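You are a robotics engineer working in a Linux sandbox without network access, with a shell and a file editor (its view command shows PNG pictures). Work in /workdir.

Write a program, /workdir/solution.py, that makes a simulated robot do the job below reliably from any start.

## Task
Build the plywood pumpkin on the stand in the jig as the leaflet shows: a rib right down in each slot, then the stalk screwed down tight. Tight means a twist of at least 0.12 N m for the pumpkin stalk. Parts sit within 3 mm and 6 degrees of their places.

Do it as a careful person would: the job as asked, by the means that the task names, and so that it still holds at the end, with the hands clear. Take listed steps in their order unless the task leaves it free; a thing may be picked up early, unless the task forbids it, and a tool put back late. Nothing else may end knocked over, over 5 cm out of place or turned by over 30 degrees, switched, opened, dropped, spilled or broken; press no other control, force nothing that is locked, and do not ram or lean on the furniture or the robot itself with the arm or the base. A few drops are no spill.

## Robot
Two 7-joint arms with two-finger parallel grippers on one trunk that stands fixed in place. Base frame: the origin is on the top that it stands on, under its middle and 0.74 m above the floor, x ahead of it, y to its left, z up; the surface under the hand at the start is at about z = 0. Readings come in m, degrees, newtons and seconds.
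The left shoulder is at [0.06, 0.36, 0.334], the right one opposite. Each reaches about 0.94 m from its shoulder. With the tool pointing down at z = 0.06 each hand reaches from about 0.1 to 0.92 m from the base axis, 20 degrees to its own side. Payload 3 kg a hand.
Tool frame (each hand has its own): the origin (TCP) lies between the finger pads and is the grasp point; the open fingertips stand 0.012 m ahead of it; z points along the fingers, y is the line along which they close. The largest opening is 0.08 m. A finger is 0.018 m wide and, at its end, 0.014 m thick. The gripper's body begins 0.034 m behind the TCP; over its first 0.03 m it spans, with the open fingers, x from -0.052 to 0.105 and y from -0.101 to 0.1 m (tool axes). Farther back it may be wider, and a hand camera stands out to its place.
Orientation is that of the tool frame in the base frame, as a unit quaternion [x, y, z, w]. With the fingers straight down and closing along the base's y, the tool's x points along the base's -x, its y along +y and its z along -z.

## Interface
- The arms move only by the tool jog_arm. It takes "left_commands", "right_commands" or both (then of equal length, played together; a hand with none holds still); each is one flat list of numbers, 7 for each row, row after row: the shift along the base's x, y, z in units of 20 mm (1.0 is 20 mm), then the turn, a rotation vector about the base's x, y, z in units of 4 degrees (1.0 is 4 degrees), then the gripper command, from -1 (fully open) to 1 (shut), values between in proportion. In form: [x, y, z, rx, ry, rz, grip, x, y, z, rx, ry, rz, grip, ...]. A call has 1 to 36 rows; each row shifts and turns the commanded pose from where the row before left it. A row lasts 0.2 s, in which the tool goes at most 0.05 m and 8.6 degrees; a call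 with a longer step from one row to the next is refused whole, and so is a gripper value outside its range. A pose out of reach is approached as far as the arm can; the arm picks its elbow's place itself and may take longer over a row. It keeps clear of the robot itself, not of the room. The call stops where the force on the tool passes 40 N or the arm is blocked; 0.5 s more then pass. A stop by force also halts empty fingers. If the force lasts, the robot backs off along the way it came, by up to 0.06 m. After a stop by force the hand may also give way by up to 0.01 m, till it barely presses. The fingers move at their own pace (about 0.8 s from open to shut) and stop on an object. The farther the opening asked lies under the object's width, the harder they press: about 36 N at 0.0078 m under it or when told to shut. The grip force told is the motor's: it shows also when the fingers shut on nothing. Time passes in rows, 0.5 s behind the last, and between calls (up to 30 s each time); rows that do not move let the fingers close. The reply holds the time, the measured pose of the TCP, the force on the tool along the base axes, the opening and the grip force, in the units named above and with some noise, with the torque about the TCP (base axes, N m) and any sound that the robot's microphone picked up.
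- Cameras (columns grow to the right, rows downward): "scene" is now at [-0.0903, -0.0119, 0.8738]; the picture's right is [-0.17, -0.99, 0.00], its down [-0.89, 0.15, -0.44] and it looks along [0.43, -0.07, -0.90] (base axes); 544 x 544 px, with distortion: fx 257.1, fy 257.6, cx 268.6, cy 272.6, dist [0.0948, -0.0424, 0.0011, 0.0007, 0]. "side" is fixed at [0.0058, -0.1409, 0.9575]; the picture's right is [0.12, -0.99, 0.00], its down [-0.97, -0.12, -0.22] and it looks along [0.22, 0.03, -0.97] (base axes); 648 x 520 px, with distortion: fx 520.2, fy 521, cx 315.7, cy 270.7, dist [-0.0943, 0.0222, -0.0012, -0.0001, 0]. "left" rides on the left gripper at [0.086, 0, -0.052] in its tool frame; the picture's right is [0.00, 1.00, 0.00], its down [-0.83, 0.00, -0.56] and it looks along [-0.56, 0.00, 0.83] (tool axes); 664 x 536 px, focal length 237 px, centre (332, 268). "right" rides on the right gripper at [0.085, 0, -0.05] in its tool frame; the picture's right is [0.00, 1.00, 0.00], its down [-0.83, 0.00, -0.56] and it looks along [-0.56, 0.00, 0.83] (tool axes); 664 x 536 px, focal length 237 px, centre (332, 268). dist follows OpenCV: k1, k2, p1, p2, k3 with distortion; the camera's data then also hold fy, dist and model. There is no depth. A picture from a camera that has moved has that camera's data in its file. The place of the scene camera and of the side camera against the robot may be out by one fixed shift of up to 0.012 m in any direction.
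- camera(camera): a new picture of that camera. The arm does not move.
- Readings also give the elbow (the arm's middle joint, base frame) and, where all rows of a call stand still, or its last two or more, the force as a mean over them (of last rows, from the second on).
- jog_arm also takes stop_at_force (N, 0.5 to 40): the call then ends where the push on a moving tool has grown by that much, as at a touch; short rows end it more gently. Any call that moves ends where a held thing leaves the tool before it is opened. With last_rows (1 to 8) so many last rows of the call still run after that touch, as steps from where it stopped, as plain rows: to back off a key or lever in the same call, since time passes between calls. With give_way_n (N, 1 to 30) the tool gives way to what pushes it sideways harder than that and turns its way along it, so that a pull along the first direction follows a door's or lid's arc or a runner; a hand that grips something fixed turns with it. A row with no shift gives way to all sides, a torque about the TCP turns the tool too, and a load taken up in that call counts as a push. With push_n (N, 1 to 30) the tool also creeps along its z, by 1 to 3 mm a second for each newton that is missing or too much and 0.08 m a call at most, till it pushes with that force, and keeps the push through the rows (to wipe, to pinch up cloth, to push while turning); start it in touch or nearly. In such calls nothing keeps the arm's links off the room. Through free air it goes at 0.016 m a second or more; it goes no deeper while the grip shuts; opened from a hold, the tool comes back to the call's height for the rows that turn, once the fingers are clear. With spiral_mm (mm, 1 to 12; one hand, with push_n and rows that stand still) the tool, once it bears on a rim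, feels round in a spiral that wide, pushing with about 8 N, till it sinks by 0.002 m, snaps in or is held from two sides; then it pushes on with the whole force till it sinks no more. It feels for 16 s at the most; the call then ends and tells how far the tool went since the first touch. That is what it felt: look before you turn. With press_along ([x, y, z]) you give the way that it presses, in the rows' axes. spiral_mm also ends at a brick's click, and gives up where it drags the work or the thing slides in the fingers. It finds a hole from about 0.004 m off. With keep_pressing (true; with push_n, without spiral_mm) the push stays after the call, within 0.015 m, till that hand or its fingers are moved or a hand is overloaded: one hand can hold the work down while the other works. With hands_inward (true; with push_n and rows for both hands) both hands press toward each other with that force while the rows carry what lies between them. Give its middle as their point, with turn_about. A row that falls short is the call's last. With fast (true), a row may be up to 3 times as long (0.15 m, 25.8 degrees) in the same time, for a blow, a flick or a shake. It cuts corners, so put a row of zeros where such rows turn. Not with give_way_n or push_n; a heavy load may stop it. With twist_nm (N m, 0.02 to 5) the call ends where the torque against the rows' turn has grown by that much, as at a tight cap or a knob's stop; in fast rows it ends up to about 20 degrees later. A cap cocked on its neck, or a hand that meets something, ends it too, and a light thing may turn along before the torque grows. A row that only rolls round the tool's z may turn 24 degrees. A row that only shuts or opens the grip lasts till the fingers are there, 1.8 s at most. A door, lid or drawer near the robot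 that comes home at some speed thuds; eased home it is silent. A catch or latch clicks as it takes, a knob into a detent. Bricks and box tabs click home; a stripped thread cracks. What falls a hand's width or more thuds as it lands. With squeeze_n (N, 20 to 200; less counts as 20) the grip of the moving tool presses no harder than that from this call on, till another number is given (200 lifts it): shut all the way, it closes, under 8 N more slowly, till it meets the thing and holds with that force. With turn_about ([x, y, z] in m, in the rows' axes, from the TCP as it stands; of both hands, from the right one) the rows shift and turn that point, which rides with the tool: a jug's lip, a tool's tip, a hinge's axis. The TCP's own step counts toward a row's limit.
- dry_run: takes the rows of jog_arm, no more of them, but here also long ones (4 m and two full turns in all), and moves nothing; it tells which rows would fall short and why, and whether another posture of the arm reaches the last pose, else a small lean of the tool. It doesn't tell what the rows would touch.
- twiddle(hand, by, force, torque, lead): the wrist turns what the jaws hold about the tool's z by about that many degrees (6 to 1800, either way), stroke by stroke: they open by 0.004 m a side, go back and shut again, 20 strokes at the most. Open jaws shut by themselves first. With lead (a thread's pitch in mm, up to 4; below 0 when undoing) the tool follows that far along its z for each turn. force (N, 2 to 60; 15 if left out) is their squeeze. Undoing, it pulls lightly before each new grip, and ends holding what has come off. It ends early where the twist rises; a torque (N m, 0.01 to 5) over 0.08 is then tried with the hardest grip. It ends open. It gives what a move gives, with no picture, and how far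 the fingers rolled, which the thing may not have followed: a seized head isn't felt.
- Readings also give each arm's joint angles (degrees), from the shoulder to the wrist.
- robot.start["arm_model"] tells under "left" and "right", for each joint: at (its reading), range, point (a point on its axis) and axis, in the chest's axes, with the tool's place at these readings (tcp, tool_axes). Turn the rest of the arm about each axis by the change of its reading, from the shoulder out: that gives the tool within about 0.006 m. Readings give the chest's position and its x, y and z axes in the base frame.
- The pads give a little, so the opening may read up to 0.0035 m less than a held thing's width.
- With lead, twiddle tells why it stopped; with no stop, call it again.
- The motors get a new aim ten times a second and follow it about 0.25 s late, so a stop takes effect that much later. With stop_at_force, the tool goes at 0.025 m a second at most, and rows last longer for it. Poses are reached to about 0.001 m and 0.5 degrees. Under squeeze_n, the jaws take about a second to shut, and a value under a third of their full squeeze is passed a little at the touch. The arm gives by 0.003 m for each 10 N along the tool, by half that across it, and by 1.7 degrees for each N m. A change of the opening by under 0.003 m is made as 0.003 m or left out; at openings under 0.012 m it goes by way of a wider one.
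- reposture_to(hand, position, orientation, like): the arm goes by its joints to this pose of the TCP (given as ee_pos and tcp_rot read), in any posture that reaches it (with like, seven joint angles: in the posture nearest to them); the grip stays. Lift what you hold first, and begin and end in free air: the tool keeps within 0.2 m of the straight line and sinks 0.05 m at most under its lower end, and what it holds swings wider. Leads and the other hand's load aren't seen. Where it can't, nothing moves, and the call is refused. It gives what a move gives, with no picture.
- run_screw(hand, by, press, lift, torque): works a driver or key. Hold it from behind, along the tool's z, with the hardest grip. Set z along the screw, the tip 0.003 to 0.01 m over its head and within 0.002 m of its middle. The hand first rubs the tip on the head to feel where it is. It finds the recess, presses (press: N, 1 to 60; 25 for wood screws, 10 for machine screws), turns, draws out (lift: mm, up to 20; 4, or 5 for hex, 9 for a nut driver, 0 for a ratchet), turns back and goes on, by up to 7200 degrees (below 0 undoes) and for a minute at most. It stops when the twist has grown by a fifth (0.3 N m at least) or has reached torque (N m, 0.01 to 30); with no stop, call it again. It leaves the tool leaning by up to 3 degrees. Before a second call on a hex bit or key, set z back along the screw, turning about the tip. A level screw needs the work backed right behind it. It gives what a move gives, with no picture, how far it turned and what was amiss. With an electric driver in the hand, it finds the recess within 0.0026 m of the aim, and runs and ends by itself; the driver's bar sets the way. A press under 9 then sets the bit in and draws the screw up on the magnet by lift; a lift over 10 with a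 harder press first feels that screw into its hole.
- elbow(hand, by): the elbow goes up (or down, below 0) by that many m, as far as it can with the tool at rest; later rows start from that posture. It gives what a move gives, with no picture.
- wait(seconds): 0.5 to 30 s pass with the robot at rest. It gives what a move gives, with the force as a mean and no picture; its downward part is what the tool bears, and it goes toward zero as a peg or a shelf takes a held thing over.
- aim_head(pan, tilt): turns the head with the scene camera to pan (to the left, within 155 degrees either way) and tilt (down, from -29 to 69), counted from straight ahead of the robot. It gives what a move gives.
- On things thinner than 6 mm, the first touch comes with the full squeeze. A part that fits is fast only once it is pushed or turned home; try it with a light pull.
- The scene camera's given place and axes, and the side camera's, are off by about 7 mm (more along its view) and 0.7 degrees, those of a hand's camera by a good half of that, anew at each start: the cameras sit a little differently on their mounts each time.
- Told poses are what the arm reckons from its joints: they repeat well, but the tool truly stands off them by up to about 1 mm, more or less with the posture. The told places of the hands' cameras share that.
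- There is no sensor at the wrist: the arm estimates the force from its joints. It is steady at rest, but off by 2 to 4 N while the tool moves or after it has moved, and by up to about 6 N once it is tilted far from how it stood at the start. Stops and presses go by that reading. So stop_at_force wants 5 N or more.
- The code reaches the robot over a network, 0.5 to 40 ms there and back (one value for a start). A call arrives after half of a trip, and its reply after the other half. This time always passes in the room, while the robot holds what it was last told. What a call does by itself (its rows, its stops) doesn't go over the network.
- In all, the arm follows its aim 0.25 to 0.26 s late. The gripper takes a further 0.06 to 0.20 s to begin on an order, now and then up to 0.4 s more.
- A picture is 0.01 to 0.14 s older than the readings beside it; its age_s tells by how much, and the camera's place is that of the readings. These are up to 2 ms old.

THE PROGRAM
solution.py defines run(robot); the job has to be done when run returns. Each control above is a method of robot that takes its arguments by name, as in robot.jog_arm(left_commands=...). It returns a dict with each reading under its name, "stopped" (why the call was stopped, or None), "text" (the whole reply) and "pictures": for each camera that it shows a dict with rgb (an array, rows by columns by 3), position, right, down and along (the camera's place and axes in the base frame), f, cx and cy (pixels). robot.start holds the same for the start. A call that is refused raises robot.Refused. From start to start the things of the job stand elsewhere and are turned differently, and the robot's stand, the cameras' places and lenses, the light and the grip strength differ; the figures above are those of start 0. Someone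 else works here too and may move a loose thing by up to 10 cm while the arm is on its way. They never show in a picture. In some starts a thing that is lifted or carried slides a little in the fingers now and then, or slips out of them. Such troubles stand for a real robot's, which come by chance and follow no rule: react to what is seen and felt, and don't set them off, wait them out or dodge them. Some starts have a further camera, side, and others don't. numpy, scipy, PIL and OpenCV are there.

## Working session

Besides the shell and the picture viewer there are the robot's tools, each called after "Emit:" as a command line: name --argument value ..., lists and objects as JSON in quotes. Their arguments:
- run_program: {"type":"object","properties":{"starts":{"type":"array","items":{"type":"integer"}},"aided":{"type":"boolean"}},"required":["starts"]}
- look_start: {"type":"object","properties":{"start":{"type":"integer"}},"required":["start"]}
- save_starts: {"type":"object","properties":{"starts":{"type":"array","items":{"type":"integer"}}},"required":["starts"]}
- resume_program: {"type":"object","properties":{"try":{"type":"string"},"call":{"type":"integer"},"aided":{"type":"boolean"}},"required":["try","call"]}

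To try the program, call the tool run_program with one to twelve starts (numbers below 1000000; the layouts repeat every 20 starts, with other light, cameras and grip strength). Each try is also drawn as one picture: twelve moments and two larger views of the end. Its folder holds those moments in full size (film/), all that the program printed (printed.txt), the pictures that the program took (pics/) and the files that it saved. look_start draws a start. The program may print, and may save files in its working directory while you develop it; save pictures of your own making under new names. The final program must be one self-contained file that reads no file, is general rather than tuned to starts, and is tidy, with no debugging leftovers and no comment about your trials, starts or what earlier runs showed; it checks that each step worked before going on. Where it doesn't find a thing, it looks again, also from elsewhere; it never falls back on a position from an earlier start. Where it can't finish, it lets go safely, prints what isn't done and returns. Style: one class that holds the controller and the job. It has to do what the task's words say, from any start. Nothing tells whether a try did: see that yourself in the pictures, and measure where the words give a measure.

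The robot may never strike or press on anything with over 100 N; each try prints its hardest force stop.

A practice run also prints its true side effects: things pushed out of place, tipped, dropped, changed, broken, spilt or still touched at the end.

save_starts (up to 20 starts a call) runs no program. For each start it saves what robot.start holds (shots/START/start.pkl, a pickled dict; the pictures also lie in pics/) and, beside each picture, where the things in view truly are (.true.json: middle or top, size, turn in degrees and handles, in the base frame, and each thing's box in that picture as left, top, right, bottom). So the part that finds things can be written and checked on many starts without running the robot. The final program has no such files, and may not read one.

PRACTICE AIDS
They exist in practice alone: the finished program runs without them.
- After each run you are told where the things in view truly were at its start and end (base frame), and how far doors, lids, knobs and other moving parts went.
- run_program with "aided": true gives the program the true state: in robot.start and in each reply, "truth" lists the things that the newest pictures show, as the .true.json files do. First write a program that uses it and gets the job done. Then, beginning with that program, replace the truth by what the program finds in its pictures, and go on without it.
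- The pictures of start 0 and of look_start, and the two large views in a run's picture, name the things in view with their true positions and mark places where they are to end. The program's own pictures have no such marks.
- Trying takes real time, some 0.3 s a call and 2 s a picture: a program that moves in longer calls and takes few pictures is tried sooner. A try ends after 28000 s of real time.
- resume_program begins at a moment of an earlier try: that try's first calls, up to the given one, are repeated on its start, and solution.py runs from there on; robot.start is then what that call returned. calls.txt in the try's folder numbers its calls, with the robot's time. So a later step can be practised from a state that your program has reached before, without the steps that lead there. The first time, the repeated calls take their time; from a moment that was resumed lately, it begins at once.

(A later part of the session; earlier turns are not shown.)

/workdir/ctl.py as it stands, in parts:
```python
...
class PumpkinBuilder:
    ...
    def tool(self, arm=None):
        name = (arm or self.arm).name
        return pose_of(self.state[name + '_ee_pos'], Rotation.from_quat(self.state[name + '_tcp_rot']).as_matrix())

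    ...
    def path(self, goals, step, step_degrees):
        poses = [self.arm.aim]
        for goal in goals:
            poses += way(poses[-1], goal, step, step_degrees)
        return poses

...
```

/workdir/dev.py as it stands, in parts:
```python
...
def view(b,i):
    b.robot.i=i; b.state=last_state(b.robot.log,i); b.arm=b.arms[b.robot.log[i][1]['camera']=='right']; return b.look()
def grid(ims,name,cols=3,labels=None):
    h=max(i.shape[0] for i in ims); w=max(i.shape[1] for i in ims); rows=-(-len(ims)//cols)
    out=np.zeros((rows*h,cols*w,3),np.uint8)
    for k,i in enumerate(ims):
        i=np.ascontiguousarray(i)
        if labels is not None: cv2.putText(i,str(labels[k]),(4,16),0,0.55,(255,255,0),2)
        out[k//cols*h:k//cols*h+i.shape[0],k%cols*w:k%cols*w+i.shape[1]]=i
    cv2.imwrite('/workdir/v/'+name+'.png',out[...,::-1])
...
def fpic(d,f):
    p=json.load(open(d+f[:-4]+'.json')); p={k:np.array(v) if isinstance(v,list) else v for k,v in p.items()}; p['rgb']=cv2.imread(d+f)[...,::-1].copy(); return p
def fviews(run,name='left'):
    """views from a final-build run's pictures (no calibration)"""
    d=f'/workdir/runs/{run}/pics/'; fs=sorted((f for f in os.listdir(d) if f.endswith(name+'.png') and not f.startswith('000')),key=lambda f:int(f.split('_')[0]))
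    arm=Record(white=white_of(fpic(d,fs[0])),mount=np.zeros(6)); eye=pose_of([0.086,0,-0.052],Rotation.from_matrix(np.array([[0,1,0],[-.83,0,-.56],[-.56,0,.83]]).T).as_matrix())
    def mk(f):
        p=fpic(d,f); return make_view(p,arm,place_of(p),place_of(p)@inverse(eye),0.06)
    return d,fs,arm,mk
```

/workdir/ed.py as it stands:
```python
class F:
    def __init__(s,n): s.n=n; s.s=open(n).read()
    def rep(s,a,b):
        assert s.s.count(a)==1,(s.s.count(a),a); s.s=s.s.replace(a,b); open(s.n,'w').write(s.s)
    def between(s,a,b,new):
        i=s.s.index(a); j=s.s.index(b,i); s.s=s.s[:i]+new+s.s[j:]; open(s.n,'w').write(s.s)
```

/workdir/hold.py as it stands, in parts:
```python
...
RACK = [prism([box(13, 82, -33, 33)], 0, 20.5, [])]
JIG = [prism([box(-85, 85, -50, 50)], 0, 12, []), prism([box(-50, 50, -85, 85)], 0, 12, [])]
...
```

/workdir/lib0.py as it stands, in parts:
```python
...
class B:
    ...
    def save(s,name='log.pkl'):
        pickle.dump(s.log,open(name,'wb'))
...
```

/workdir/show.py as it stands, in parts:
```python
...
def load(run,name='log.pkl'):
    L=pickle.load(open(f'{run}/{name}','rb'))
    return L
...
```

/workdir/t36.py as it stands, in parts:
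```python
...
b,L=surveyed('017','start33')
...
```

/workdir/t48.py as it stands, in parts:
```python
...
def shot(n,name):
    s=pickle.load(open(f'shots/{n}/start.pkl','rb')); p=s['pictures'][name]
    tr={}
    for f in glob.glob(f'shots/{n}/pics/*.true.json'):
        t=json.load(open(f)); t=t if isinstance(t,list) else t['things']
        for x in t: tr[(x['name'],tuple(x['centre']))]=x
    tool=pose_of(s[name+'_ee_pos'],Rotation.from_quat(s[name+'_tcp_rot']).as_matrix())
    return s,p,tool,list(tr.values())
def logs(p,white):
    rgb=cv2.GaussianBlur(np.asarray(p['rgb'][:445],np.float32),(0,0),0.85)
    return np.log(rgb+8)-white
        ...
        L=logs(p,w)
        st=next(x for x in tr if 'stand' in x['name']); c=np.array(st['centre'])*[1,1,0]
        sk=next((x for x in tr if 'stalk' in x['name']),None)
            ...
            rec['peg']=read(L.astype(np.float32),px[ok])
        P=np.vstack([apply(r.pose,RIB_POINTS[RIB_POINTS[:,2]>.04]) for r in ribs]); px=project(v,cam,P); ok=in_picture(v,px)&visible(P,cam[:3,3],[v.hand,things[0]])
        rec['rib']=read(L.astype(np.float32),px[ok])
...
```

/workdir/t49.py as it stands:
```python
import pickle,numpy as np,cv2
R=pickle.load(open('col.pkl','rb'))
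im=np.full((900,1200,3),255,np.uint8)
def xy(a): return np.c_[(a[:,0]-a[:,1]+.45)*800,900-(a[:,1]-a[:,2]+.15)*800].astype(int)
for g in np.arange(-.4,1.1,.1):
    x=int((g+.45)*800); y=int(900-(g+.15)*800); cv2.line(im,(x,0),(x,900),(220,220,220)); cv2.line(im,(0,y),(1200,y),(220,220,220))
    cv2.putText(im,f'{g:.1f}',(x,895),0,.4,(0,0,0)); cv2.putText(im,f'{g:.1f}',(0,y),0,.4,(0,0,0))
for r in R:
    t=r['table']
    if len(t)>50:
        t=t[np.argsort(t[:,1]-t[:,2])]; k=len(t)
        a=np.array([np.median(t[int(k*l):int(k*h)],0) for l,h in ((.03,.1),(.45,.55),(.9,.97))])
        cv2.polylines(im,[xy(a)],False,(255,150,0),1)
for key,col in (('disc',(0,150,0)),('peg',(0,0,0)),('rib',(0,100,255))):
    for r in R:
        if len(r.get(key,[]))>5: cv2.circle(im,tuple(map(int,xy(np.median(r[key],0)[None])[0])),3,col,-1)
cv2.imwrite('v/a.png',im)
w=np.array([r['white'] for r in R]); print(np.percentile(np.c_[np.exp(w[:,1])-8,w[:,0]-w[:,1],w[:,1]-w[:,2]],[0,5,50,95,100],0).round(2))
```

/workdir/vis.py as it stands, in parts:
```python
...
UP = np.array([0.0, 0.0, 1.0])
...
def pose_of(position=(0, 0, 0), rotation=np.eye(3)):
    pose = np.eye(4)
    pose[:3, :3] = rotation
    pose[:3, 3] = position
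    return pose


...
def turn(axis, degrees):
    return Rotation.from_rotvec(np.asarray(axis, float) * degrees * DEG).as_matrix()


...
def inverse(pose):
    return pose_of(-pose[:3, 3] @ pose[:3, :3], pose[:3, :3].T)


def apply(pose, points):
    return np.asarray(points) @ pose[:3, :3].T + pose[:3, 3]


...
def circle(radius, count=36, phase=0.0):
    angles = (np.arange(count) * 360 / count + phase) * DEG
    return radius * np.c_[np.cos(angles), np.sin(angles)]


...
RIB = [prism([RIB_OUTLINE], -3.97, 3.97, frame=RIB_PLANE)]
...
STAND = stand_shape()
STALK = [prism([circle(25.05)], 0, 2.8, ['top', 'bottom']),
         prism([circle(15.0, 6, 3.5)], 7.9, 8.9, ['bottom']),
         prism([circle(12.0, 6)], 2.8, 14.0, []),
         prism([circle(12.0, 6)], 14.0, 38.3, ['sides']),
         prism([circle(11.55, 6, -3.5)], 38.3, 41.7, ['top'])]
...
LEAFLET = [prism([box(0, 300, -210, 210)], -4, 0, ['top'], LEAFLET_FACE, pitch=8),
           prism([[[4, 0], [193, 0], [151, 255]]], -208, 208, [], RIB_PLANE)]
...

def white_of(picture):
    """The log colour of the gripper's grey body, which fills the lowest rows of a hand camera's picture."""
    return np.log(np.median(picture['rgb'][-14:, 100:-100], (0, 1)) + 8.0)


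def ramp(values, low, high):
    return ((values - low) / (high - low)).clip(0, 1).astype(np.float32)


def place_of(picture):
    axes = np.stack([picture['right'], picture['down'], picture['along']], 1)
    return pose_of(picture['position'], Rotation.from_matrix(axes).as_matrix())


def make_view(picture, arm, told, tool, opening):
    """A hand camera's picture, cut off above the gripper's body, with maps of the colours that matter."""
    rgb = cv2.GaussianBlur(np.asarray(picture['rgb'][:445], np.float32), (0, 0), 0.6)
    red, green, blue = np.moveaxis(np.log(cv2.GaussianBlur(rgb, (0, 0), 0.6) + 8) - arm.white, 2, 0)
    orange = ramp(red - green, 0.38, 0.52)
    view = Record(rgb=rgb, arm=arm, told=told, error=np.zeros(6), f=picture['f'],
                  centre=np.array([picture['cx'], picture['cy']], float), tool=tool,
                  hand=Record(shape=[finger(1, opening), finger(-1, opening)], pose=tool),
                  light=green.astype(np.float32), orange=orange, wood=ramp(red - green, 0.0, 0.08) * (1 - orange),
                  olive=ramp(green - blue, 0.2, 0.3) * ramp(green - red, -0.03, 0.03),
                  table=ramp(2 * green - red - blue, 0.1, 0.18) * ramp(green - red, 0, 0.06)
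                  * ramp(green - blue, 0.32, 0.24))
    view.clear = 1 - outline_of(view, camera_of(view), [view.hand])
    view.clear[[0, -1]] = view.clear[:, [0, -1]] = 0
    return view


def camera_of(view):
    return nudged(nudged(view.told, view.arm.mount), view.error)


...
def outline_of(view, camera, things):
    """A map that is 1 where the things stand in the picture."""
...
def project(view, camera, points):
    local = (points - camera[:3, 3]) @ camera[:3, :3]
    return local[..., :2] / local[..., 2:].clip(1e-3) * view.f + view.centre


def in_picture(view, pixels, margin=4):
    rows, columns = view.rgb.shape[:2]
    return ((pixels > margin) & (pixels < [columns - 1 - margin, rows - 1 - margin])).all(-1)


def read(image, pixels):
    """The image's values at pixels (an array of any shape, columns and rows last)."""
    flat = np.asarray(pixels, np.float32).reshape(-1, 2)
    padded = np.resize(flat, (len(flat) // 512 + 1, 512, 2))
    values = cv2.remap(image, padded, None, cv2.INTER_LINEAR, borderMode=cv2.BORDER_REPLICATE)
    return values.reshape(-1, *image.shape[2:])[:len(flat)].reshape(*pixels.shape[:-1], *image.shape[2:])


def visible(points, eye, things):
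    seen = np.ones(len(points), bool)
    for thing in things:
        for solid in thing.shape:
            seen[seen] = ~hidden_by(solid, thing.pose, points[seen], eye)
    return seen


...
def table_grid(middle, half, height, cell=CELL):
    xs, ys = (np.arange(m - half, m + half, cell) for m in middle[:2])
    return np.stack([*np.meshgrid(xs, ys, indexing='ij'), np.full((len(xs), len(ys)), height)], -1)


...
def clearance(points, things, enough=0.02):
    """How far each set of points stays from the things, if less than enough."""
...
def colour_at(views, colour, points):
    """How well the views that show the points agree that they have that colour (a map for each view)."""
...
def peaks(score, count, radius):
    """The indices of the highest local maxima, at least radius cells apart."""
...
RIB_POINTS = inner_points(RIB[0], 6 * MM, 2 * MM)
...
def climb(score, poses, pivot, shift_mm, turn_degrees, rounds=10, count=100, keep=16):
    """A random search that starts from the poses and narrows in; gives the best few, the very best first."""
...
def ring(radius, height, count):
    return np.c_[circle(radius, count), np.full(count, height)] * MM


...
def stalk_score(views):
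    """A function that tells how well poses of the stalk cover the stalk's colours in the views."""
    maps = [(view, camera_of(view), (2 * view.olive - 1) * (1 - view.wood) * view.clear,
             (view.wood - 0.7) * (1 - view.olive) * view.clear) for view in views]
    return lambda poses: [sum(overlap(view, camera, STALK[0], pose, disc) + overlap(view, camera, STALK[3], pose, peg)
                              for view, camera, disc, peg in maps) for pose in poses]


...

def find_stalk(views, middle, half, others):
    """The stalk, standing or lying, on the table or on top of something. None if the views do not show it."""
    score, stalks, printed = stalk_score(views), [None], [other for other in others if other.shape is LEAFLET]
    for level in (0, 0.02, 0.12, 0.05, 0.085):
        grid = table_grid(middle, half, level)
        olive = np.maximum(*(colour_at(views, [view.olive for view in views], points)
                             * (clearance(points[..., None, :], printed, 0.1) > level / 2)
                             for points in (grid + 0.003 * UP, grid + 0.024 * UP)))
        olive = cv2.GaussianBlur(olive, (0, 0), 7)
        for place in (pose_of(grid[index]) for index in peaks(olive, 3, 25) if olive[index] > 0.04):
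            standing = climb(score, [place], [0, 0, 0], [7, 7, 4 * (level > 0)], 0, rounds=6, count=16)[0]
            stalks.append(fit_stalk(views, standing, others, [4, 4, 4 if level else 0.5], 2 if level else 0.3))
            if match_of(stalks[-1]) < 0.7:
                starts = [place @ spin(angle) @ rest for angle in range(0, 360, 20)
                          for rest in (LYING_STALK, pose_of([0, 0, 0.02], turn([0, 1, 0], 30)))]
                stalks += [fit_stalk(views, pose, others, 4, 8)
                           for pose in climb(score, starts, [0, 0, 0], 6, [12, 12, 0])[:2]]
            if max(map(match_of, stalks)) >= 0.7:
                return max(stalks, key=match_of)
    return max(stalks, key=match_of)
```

View /workdir/v/a.png

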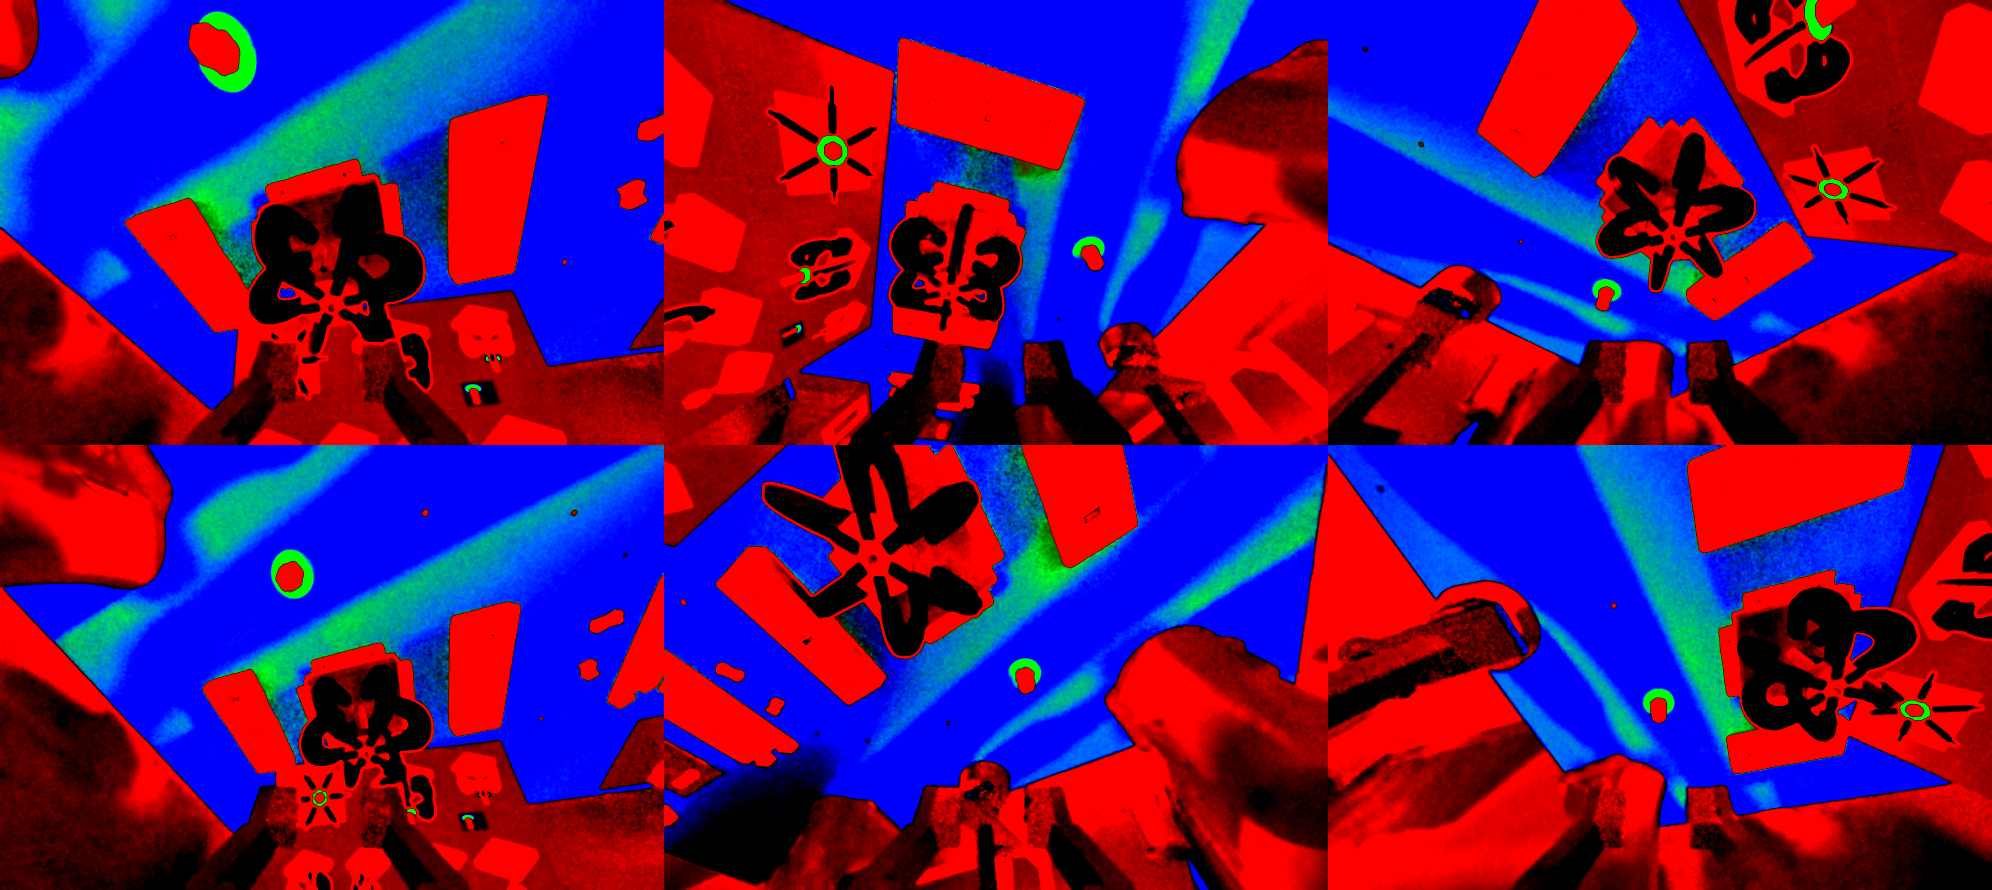

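```bash
cd /workdir; python - <<'EOF'
from ed import F
F('t48.py').rep("""st=next(x for x in tr if 'stand' in x['name']); c=np.array(st['centre'])*[1,1,0]""","""c=np.array([.315 if n%20 in(8,13) else .365,-.185 if n%20==19 else -.135,0])""")
F('t48.py').rep("""        P=np.vstack([apply(r.pose,RIB_POINTS[""","""        if not ribs: out.append(rec); continue
        P=np.vstack([apply(r.pose,RIB_POINTS[""")
EOF
python t48.py && python t49.py
```

```text
[[ 7.70e+01 -1.60e-01 -1.10e-01]
 [ 1.07e+02 -8.00e-02 -8.00e-02]
 [ 1.37e+02 -3.00e-02 -3.00e-02]
 [ 1.71e+02  2.00e-02  3.00e-02]
 [ 2.24e+02  8.00e-02  8.00e-02]]
```

View /workdir/v/a.png

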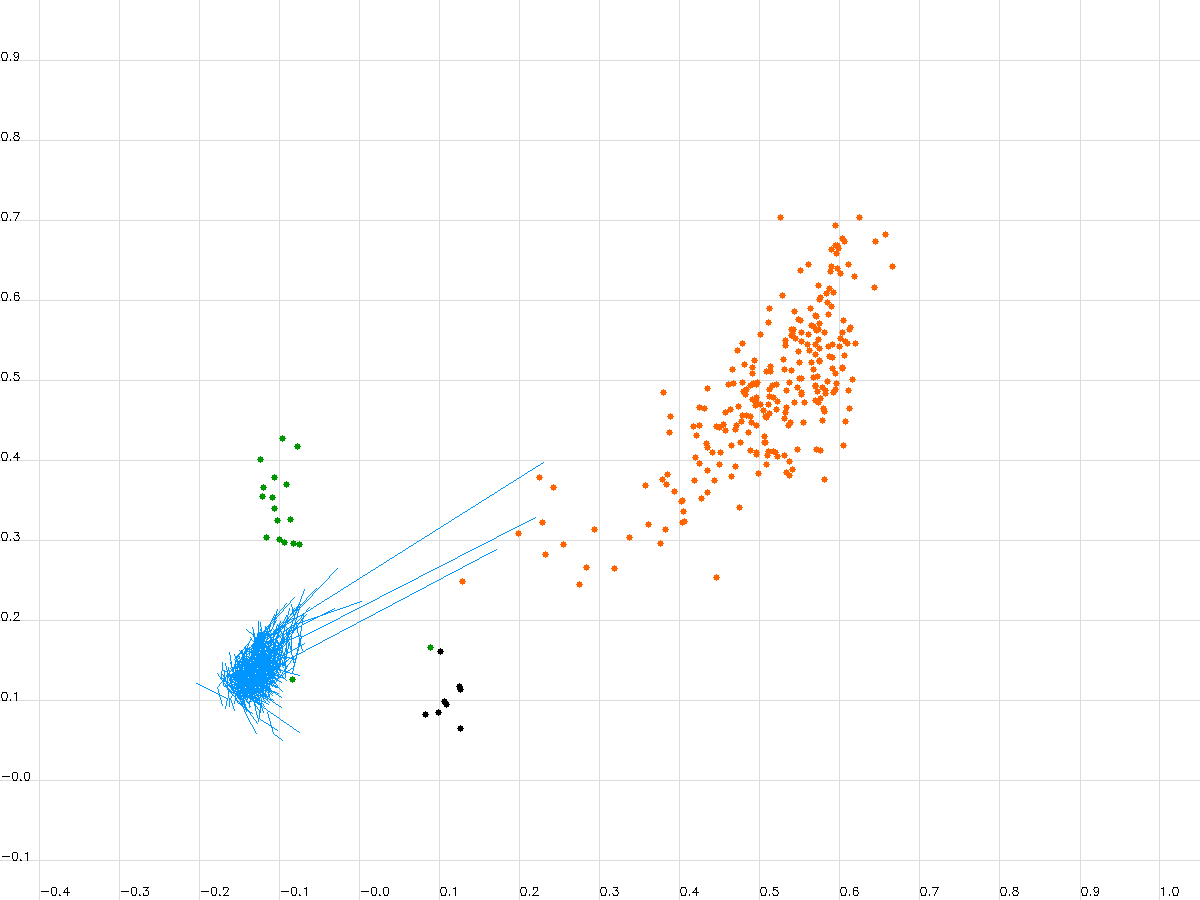

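```bash
cd /workdir; cat > t50.py <<'EOF'
from t48 import *
SK={}
for n in range(20):
    for m in (n,1000+n,1020+n,1040+n):
        sk=next((x for x in shot(m,'left')[3] if 'stalk' in x['name']),None)
        if sk: SK[n]=np.array(sk['centre'])*[1,1,0]
print(len(SK)); pickle.dump(SK,open('sk.pkl','wb'))
out=[]; done=set()
for run in sorted(os.listdir('runs'))[::-1]:
    n=int(run.split('start')[1].split('_')[0])
    if int(run[:3])<14 or n in done or not os.path.exists(f'runs/{run}/pics/009_left.png') and len(glob.glob(f'runs/{run}/pics/0[0-2]?_left.png'))<4: continue
    done.add(n)
    d,fs,arm,mk=fviews(run); c=np.array([.315 if n%20 in(8,13) else .365,-.185 if n%20==19 else -.135,0])
    W=np.array([white_of(fpic(d,f)) for f in fs])
    rec=dict(n=n,run=run,W=W,table=[],disc=[],peg=[],held=[],heldpeg=[])
    things=[Record(shape=STAND,pose=pose_of(c)),Record(shape=JIG,pose=pose_of(c))]
    ribs=[Record(shape=RIB,pose=pose_of(c+[x,s*.136,0],turn(UP,s*90))) for x in(-.065,0,.065) for s in(1,-1)]
    things+=ribs+[Record(shape=RACK,pose=r.pose) for r in ribs]; stalk=Record(shape=STALK,pose=pose_of(SK[n%20]))
    for f in fs[:6]:
        v=mk(f); cam=camera_of(v); L=logs(fpic(d,f),0).astype(np.float32)
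        m=cv2.dilate(outline_of(v,cam,things+[stalk,v.hand]),np.ones((19,19),np.uint8))
        G=table_grid([c[0]-.07,c[1]],.26,0,.006).reshape(-1,3); G=G[(G[:,0]<c[0]+.08)&(G[:,0]>.12)&(np.linalg.norm(G[:,:2]-[.06,-.36],axis=1)>.17)]
        px=project(v,cam,G); px=px[in_picture(v,px)]; px=px[read(m,px)==0]; t=read(L,px)
        t=t[(2*t[:,1]-t[:,0]-t[:,2]-(2*W[0,1]-W[0,0]-W[0,2])>.1)&(t[:,1]-t[:,0]>W[0,1]-W[0,0]-.03)]; rec['table'].append(t)
        P=apply(stalk.pose,ring(19,3,36)); px=project(v,cam,P); ok=in_picture(v,px)&visible(P,cam[:3,3],[Record(shape=STALK[1:],pose=stalk.pose),v.hand,*things])
        if ok.sum()>15: a=read(L,px[ok]); a=a[np.argsort(a[:,1]-a[:,2])[len(a)//3:]]; rec['disc'].append(np.median(a,0))
    for f in fs[-14:]:
        p=fpic(d,f); tool=place_of(p)@inverse(pose_of([0.086,0,-0.052],Rotation.from_matrix(np.array([[0,1,0],[-.83,0,-.56],[-.56,0,.83]]).T).as_matrix()))
        if np.linalg.norm((tool[:3,3]-c)[:2])<.008 and .15<tool[2,3]<.185:
            v=mk(f); L=logs(p,0).astype(np.float32); P=apply(tool,np.array([[.02*np.cos(a),.02*np.sin(a),.025] for a in np.linspace(-.7,.7,20)]))
            rec['held'].append(np.median(read(L,project(v,camera_of(v),P)),0))
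    out.append(rec)
pickle.dump(out,open('col2.pkl','wb')); print(len(out))
EOF
python t50.py
cat > t51.py <<'EOF'
import pickle,numpy as np,cv2
R=pickle.load(open('col2.pkl','rb'))
ims=[]
for mode in range(3):
  im=np.full((700,500,3),255,np.uint8)
  def xy(a): return np.c_[(a[:,0]-a[:,1]+.25)*1300,700-(a[:,1]-a[:,2]+.0)*1300].astype(int)
  for g in np.arange(-.2,.6,.1):
    x=int((g+.25)*1300); y=int(700-g*1300); cv2.line(im,(x,0),(x,900),(220,220,220)); cv2.line(im,(0,y),(1200,y),(220,220,220))
    cv2.putText(im,f'{g:.1f}',(x,695),0,.4,(0,0,0)); cv2.putText(im,f'{g:.1f}',(0,y),0,.4,(0,0,0))
  for r in R:
    t=np.vstack(r['table']); w=[r['W'][0],np.median(r['W'][:10],0),np.median(t,0)-[-.125,0,-.14]][mode]; t=t-w
    t=t[np.argsort(t[:,1]-t[:,2])]; k=len(t)
    a=np.array([np.median(t[int(k*l):int(k*h)],0) for l,h in ((.01,.05),(.45,.55),(.95,.99))])
    cv2.polylines(im,[xy(a)],False,(255,0,0) if r['n']==127 else (255,190,100),1+(r['n']==127))
    for key,col in (('disc',(0,150,0)),('held',(0,0,200))):
        for a in r[key]: cv2.circle(im,tuple(map(int,xy((a-w)[None])[0])),2,col,-1)
  ims.append(im)
cv2.imwrite('v/b.png',np.hstack(ims))
EOF
python t51.py
```

```text
20
71
```

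View /workdir/v/b.png

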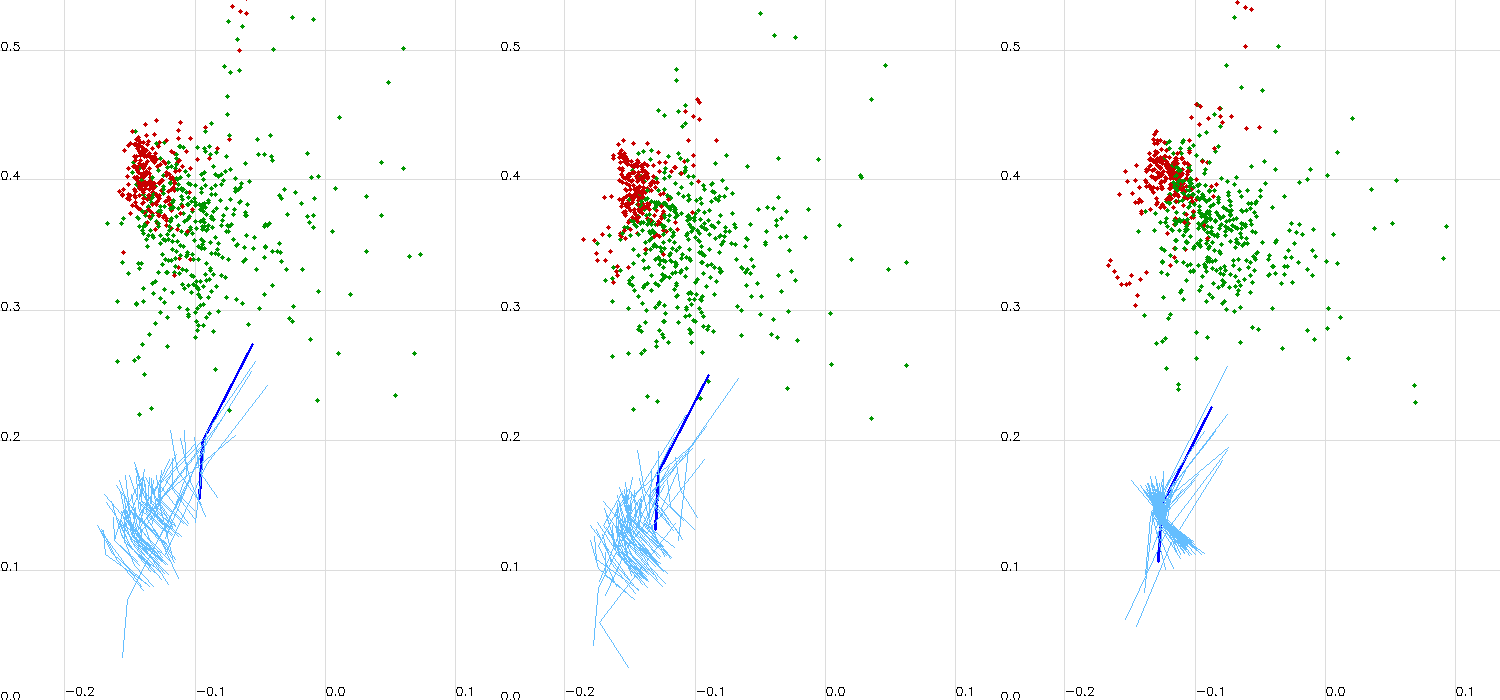

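```bash
cd /workdir; cp vis.py keep/vis_042.py; cat > e15.py <<'EOF'
from ed import F
v=F('vis.py')
v.between('def white_of(picture):','def ramp(','''TABLE_TINT = np.array([-0.135, 0, -0.135])


def white_of(picture):
    """The log colour of grey: that of the gripper's body in the picture's lowest rows, trimmed by the table's green."""
    white = np.log(np.median(picture['rgb'][-14:, 100:-100], (0, 1)) + 8.0)
    tints = np.log(cv2.blur(np.asarray(picture['rgb'][:445], np.float32), (5, 5)) + 8) - white
    tints = (tints - tints[..., 1:2] - TABLE_TINT).reshape(-1, 3)
    table = tints[(np.abs(tints).max(1) < 0.16) & (np.abs(tints.sum(1)) < 0.12)]
    return white + np.median(table, 0) if len(table) > len(tints) / 10 else white


''')
v.rep('''    orange = ramp(red - green, 0.38, 0.52)
''','''    orange = ramp(red - green, 0.38, 0.52)
    yellow = green - blue + 0.6 * (green - red)  # the second term allows for patches of warm sunlight
''')
v.rep('''                  olive=ramp(green - blue, 0.2, 0.3) * ramp(green - red, -0.03, 0.03),
                  table=ramp(2 * green - red - blue, 0.1, 0.18) * ramp(green - red, 0, 0.06)
                  * ramp(green - blue, 0.32, 0.24))
''','''                  olive=ramp(yellow, 0.27, 0.37) * ramp(green - red, -0.03, 0.03),
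                  table=ramp(2 * green - red - blue, 0.1, 0.18) * ramp(green - red, 0, 0.06) * ramp(yellow, 0.4, 0.32))
''')
v.between('def find_stalk(views','''            standing = climb(score''','''def stalk_places(views, grid, others):
    """The likeliest places in the grid: a patch of olive that stands out from its surroundings, with wood at hand."""
    printed = [other for other in others if other.shape is LEAFLET]
    olive = np.maximum(*(colour_at(views, [view.olive for view in views], points)
                         * (clearance(points[..., None, :], printed, 0.1) > grid[0, 0, 2] / 2)
                         for points in (grid + 0.003 * UP, grid + 0.024 * UP)))
    wood = colour_at(views, [view.wood for view in views], grid + 0.02 * UP)
    merit = ((cv2.GaussianBlur(olive, (0, 0), 7) - cv2.GaussianBlur(olive, (0, 0), 20))
             * ramp(cv2.GaussianBlur(wood, (0, 0), 7), 0, 0.12))
    return [pose_of(grid[index]) for index in peaks(merit, 4, 25) if merit[index] > 0.025]


def find_stalk(views, middle, half, others):
    """The stalk, standing or lying, on the table or on top of something. None if the views do not show it."""
    score, stalks = stalk_score(views), [None]
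    for level in (0, 0.02, 0.12, 0.05, 0.085):
        for place in stalk_places(views, table_grid(middle, half, level), others):
''')
EOF
python e15.py; grep -n -A22 "^def find_stalk" vis.py
cat > t52.py <<'EOF'
from dev import *
old={}; exec(open('keep/vis_042.py').read(),old)
SK=pickle.load(open('sk.pkl','rb')); R=pickle.load(open('col2.pkl','rb'))
EYE=pose_of([0.086,0,-0.052],Rotation.from_matrix(np.array([[0,1,0],[-.83,0,-.56],[-.56,0,.83]]).T).as_matrix())
def sun(p,gain,c):
    """paints warm streaks on the table plane"""
    cam=place_of(p); y,x=np.mgrid[:536,:664]; ray=np.dstack([(x-332)/237,(y-268)/237,np.ones(x.shape)])@cam[:3,:3].T
    P=cam[:3,3]+ray*(-cam[2,3]/np.minimum(ray[...,2:],-1e-3)); s=ramp(np.cos((P[...,1]-c[1]+.3*(P[...,0]-c[0]))/.16*2*np.pi+c[2]),.3,.6)[...,None]
    s[445:]=0
    return {**p,'rgb':((p['rgb']+8.)*np.exp(s*gain)-8).clip(0,255).astype(np.uint8)}
res=[]
for r in R:
    n=r['n']; d,fs,_,_=fviews(r['run']); row=[n]
    for gain,ph in ((0,0),(1,0),(1,3)):
      P=[sun(fpic(d,f),gain*np.array([.36,.3,.17]),[*SK[n%20][:2],ph]) for f in fs[:6:2]]
      for ns in (old,globals()):
        arm=Record(white=ns['white_of'](P[0]),mount=np.zeros(6)); V=[ns['make_view'](p,arm,place_of(p),place_of(p)@inverse(EYE),.08) for p in P]
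        G=table_grid([.2,-.15],.25,0)
        ol=np.maximum(*(colour_at(V,[v.olive for v in V],G+h*UP) for h in(.003,.024)))
        m=cv2.GaussianBlur(ol,(0,0),7)
        if ns is not old: m=(m-cv2.GaussianBlur(ol,(0,0),20))*ramp(cv2.GaussianBlur(colour_at(V,[v.wood for v in V],G+.02*UP),(0,0),7),0,.12)
        dist=np.linalg.norm(G-SK[n%20],axis=2); row+=[m[dist<.015].max(),m[dist>.05].max()]
    res.append(row)
res=np.array(res); np.save('r52.npy',res)
for k,name in enumerate(['old','new','old in sun','new in sun','old beside sun','new beside sun']):
    a,b=res[:,1+2*k],res[:,2+2*k]; print(name,'true min',a.min().round(3),'false max',b.max().round(3),'outranked',(b>a).sum(),res[b>a/2,0][:8].astype(int))
EOF
time python t52.py
```

```text
773:def find_stalk(views, middle, half, others):
774-    """The stalk, standing or lying, on the table or on top of something. None if the views do not show it."""
775-    score, stalks = stalk_score(views), [None]
776-    for level in (0, 0.02, 0.12, 0.05, 0.085):
777-        for place in stalk_places(views, table_grid(middle, half, level), others):
778-            standing = climb(score, [place], [0, 0, 0], [7, 7, 4 * (level > 0)], 0, rounds=6, count=16)[0]
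779-            stalks.append(fit_stalk(views, standing, others, [4, 4, 4 if level else 0.5], 2 if level else 0.3))
780-            if match_of(stalks[-1]) < 0.7:
781-                starts = [place @ spin(angle) @ rest for angle in range(0, 360, 20)
782-                          for rest in (LYING_STALK, pose_of([0, 0, 0.02], turn([0, 1, 0], 30)))]
783-                stalks += [fit_stalk(views, pose, others, 4, 8)
784-                           for pose in climb(score, starts, [0, 0, 0], 6, [12, 12, 0])[:2]]
785-            if max(map(match_of, stalks)) >= 0.7:
786-                return max(stalks, key=match_of)
787-    return max(stalks, key=match_of)
old true min 0.35 false max 0.688 outranked 2 [127 113   5  74  34]
new true min 0.229 false max 0.13 outranked 0 []
old in sun true min 0.465 false max 0.997 outranked 57 [139 133 129 128 127 126 125 124]
new in sun true min 0.189 false max 0.417 outranked 4 [139 133 129 128 127 126 125 124]
old beside sun true min 0.351 false max 0.988 outranked 69 [139 133 129 128 127 126 125 124]
new beside sun true min 0.11 false max 0.415 outranked 33 [139 133 129 128 127 126 125 124]
real	1m0.247s
user	0m56.306s
sys	0m3.704s
```

```bash
cd /workdir; cat > t53.py <<'EOF'
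exec(open('t52.py').read().split('res=[]')[0])
ims=[]
for r in R[2:5]:
    n=r['n']; d,fs,_,_=fviews(r['run'])
    P=[sun(fpic(d,f),np.array([.36,.3,.17]),[*SK[n%20][:2],3]) for f in fs[:6:2]]
    arm=Record(white=white_of(P[0]),mount=np.zeros(6)); V=[make_view(p,arm,place_of(p),place_of(p)@inverse(EYE),.08) for p in P]
    v=V[0]; ims+=[cv2.resize(v.rgb.astype(np.uint8),None,fx=.6,fy=.6),cv2.resize((np.dstack([v.wood,v.olive,v.table])*255).astype(np.uint8),None,fx=.6,fy=.6)]
    print(n,np.round(arm.white-white_of(fpic(d,fs[0])),3))
grid(ims,'a',2)
EOF
python t53.py
```

```text
129 [ 0.02   0.    -0.009]
128 [ 0.011  0.    -0.007]
127 [ 0.004  0.    -0.004]
```

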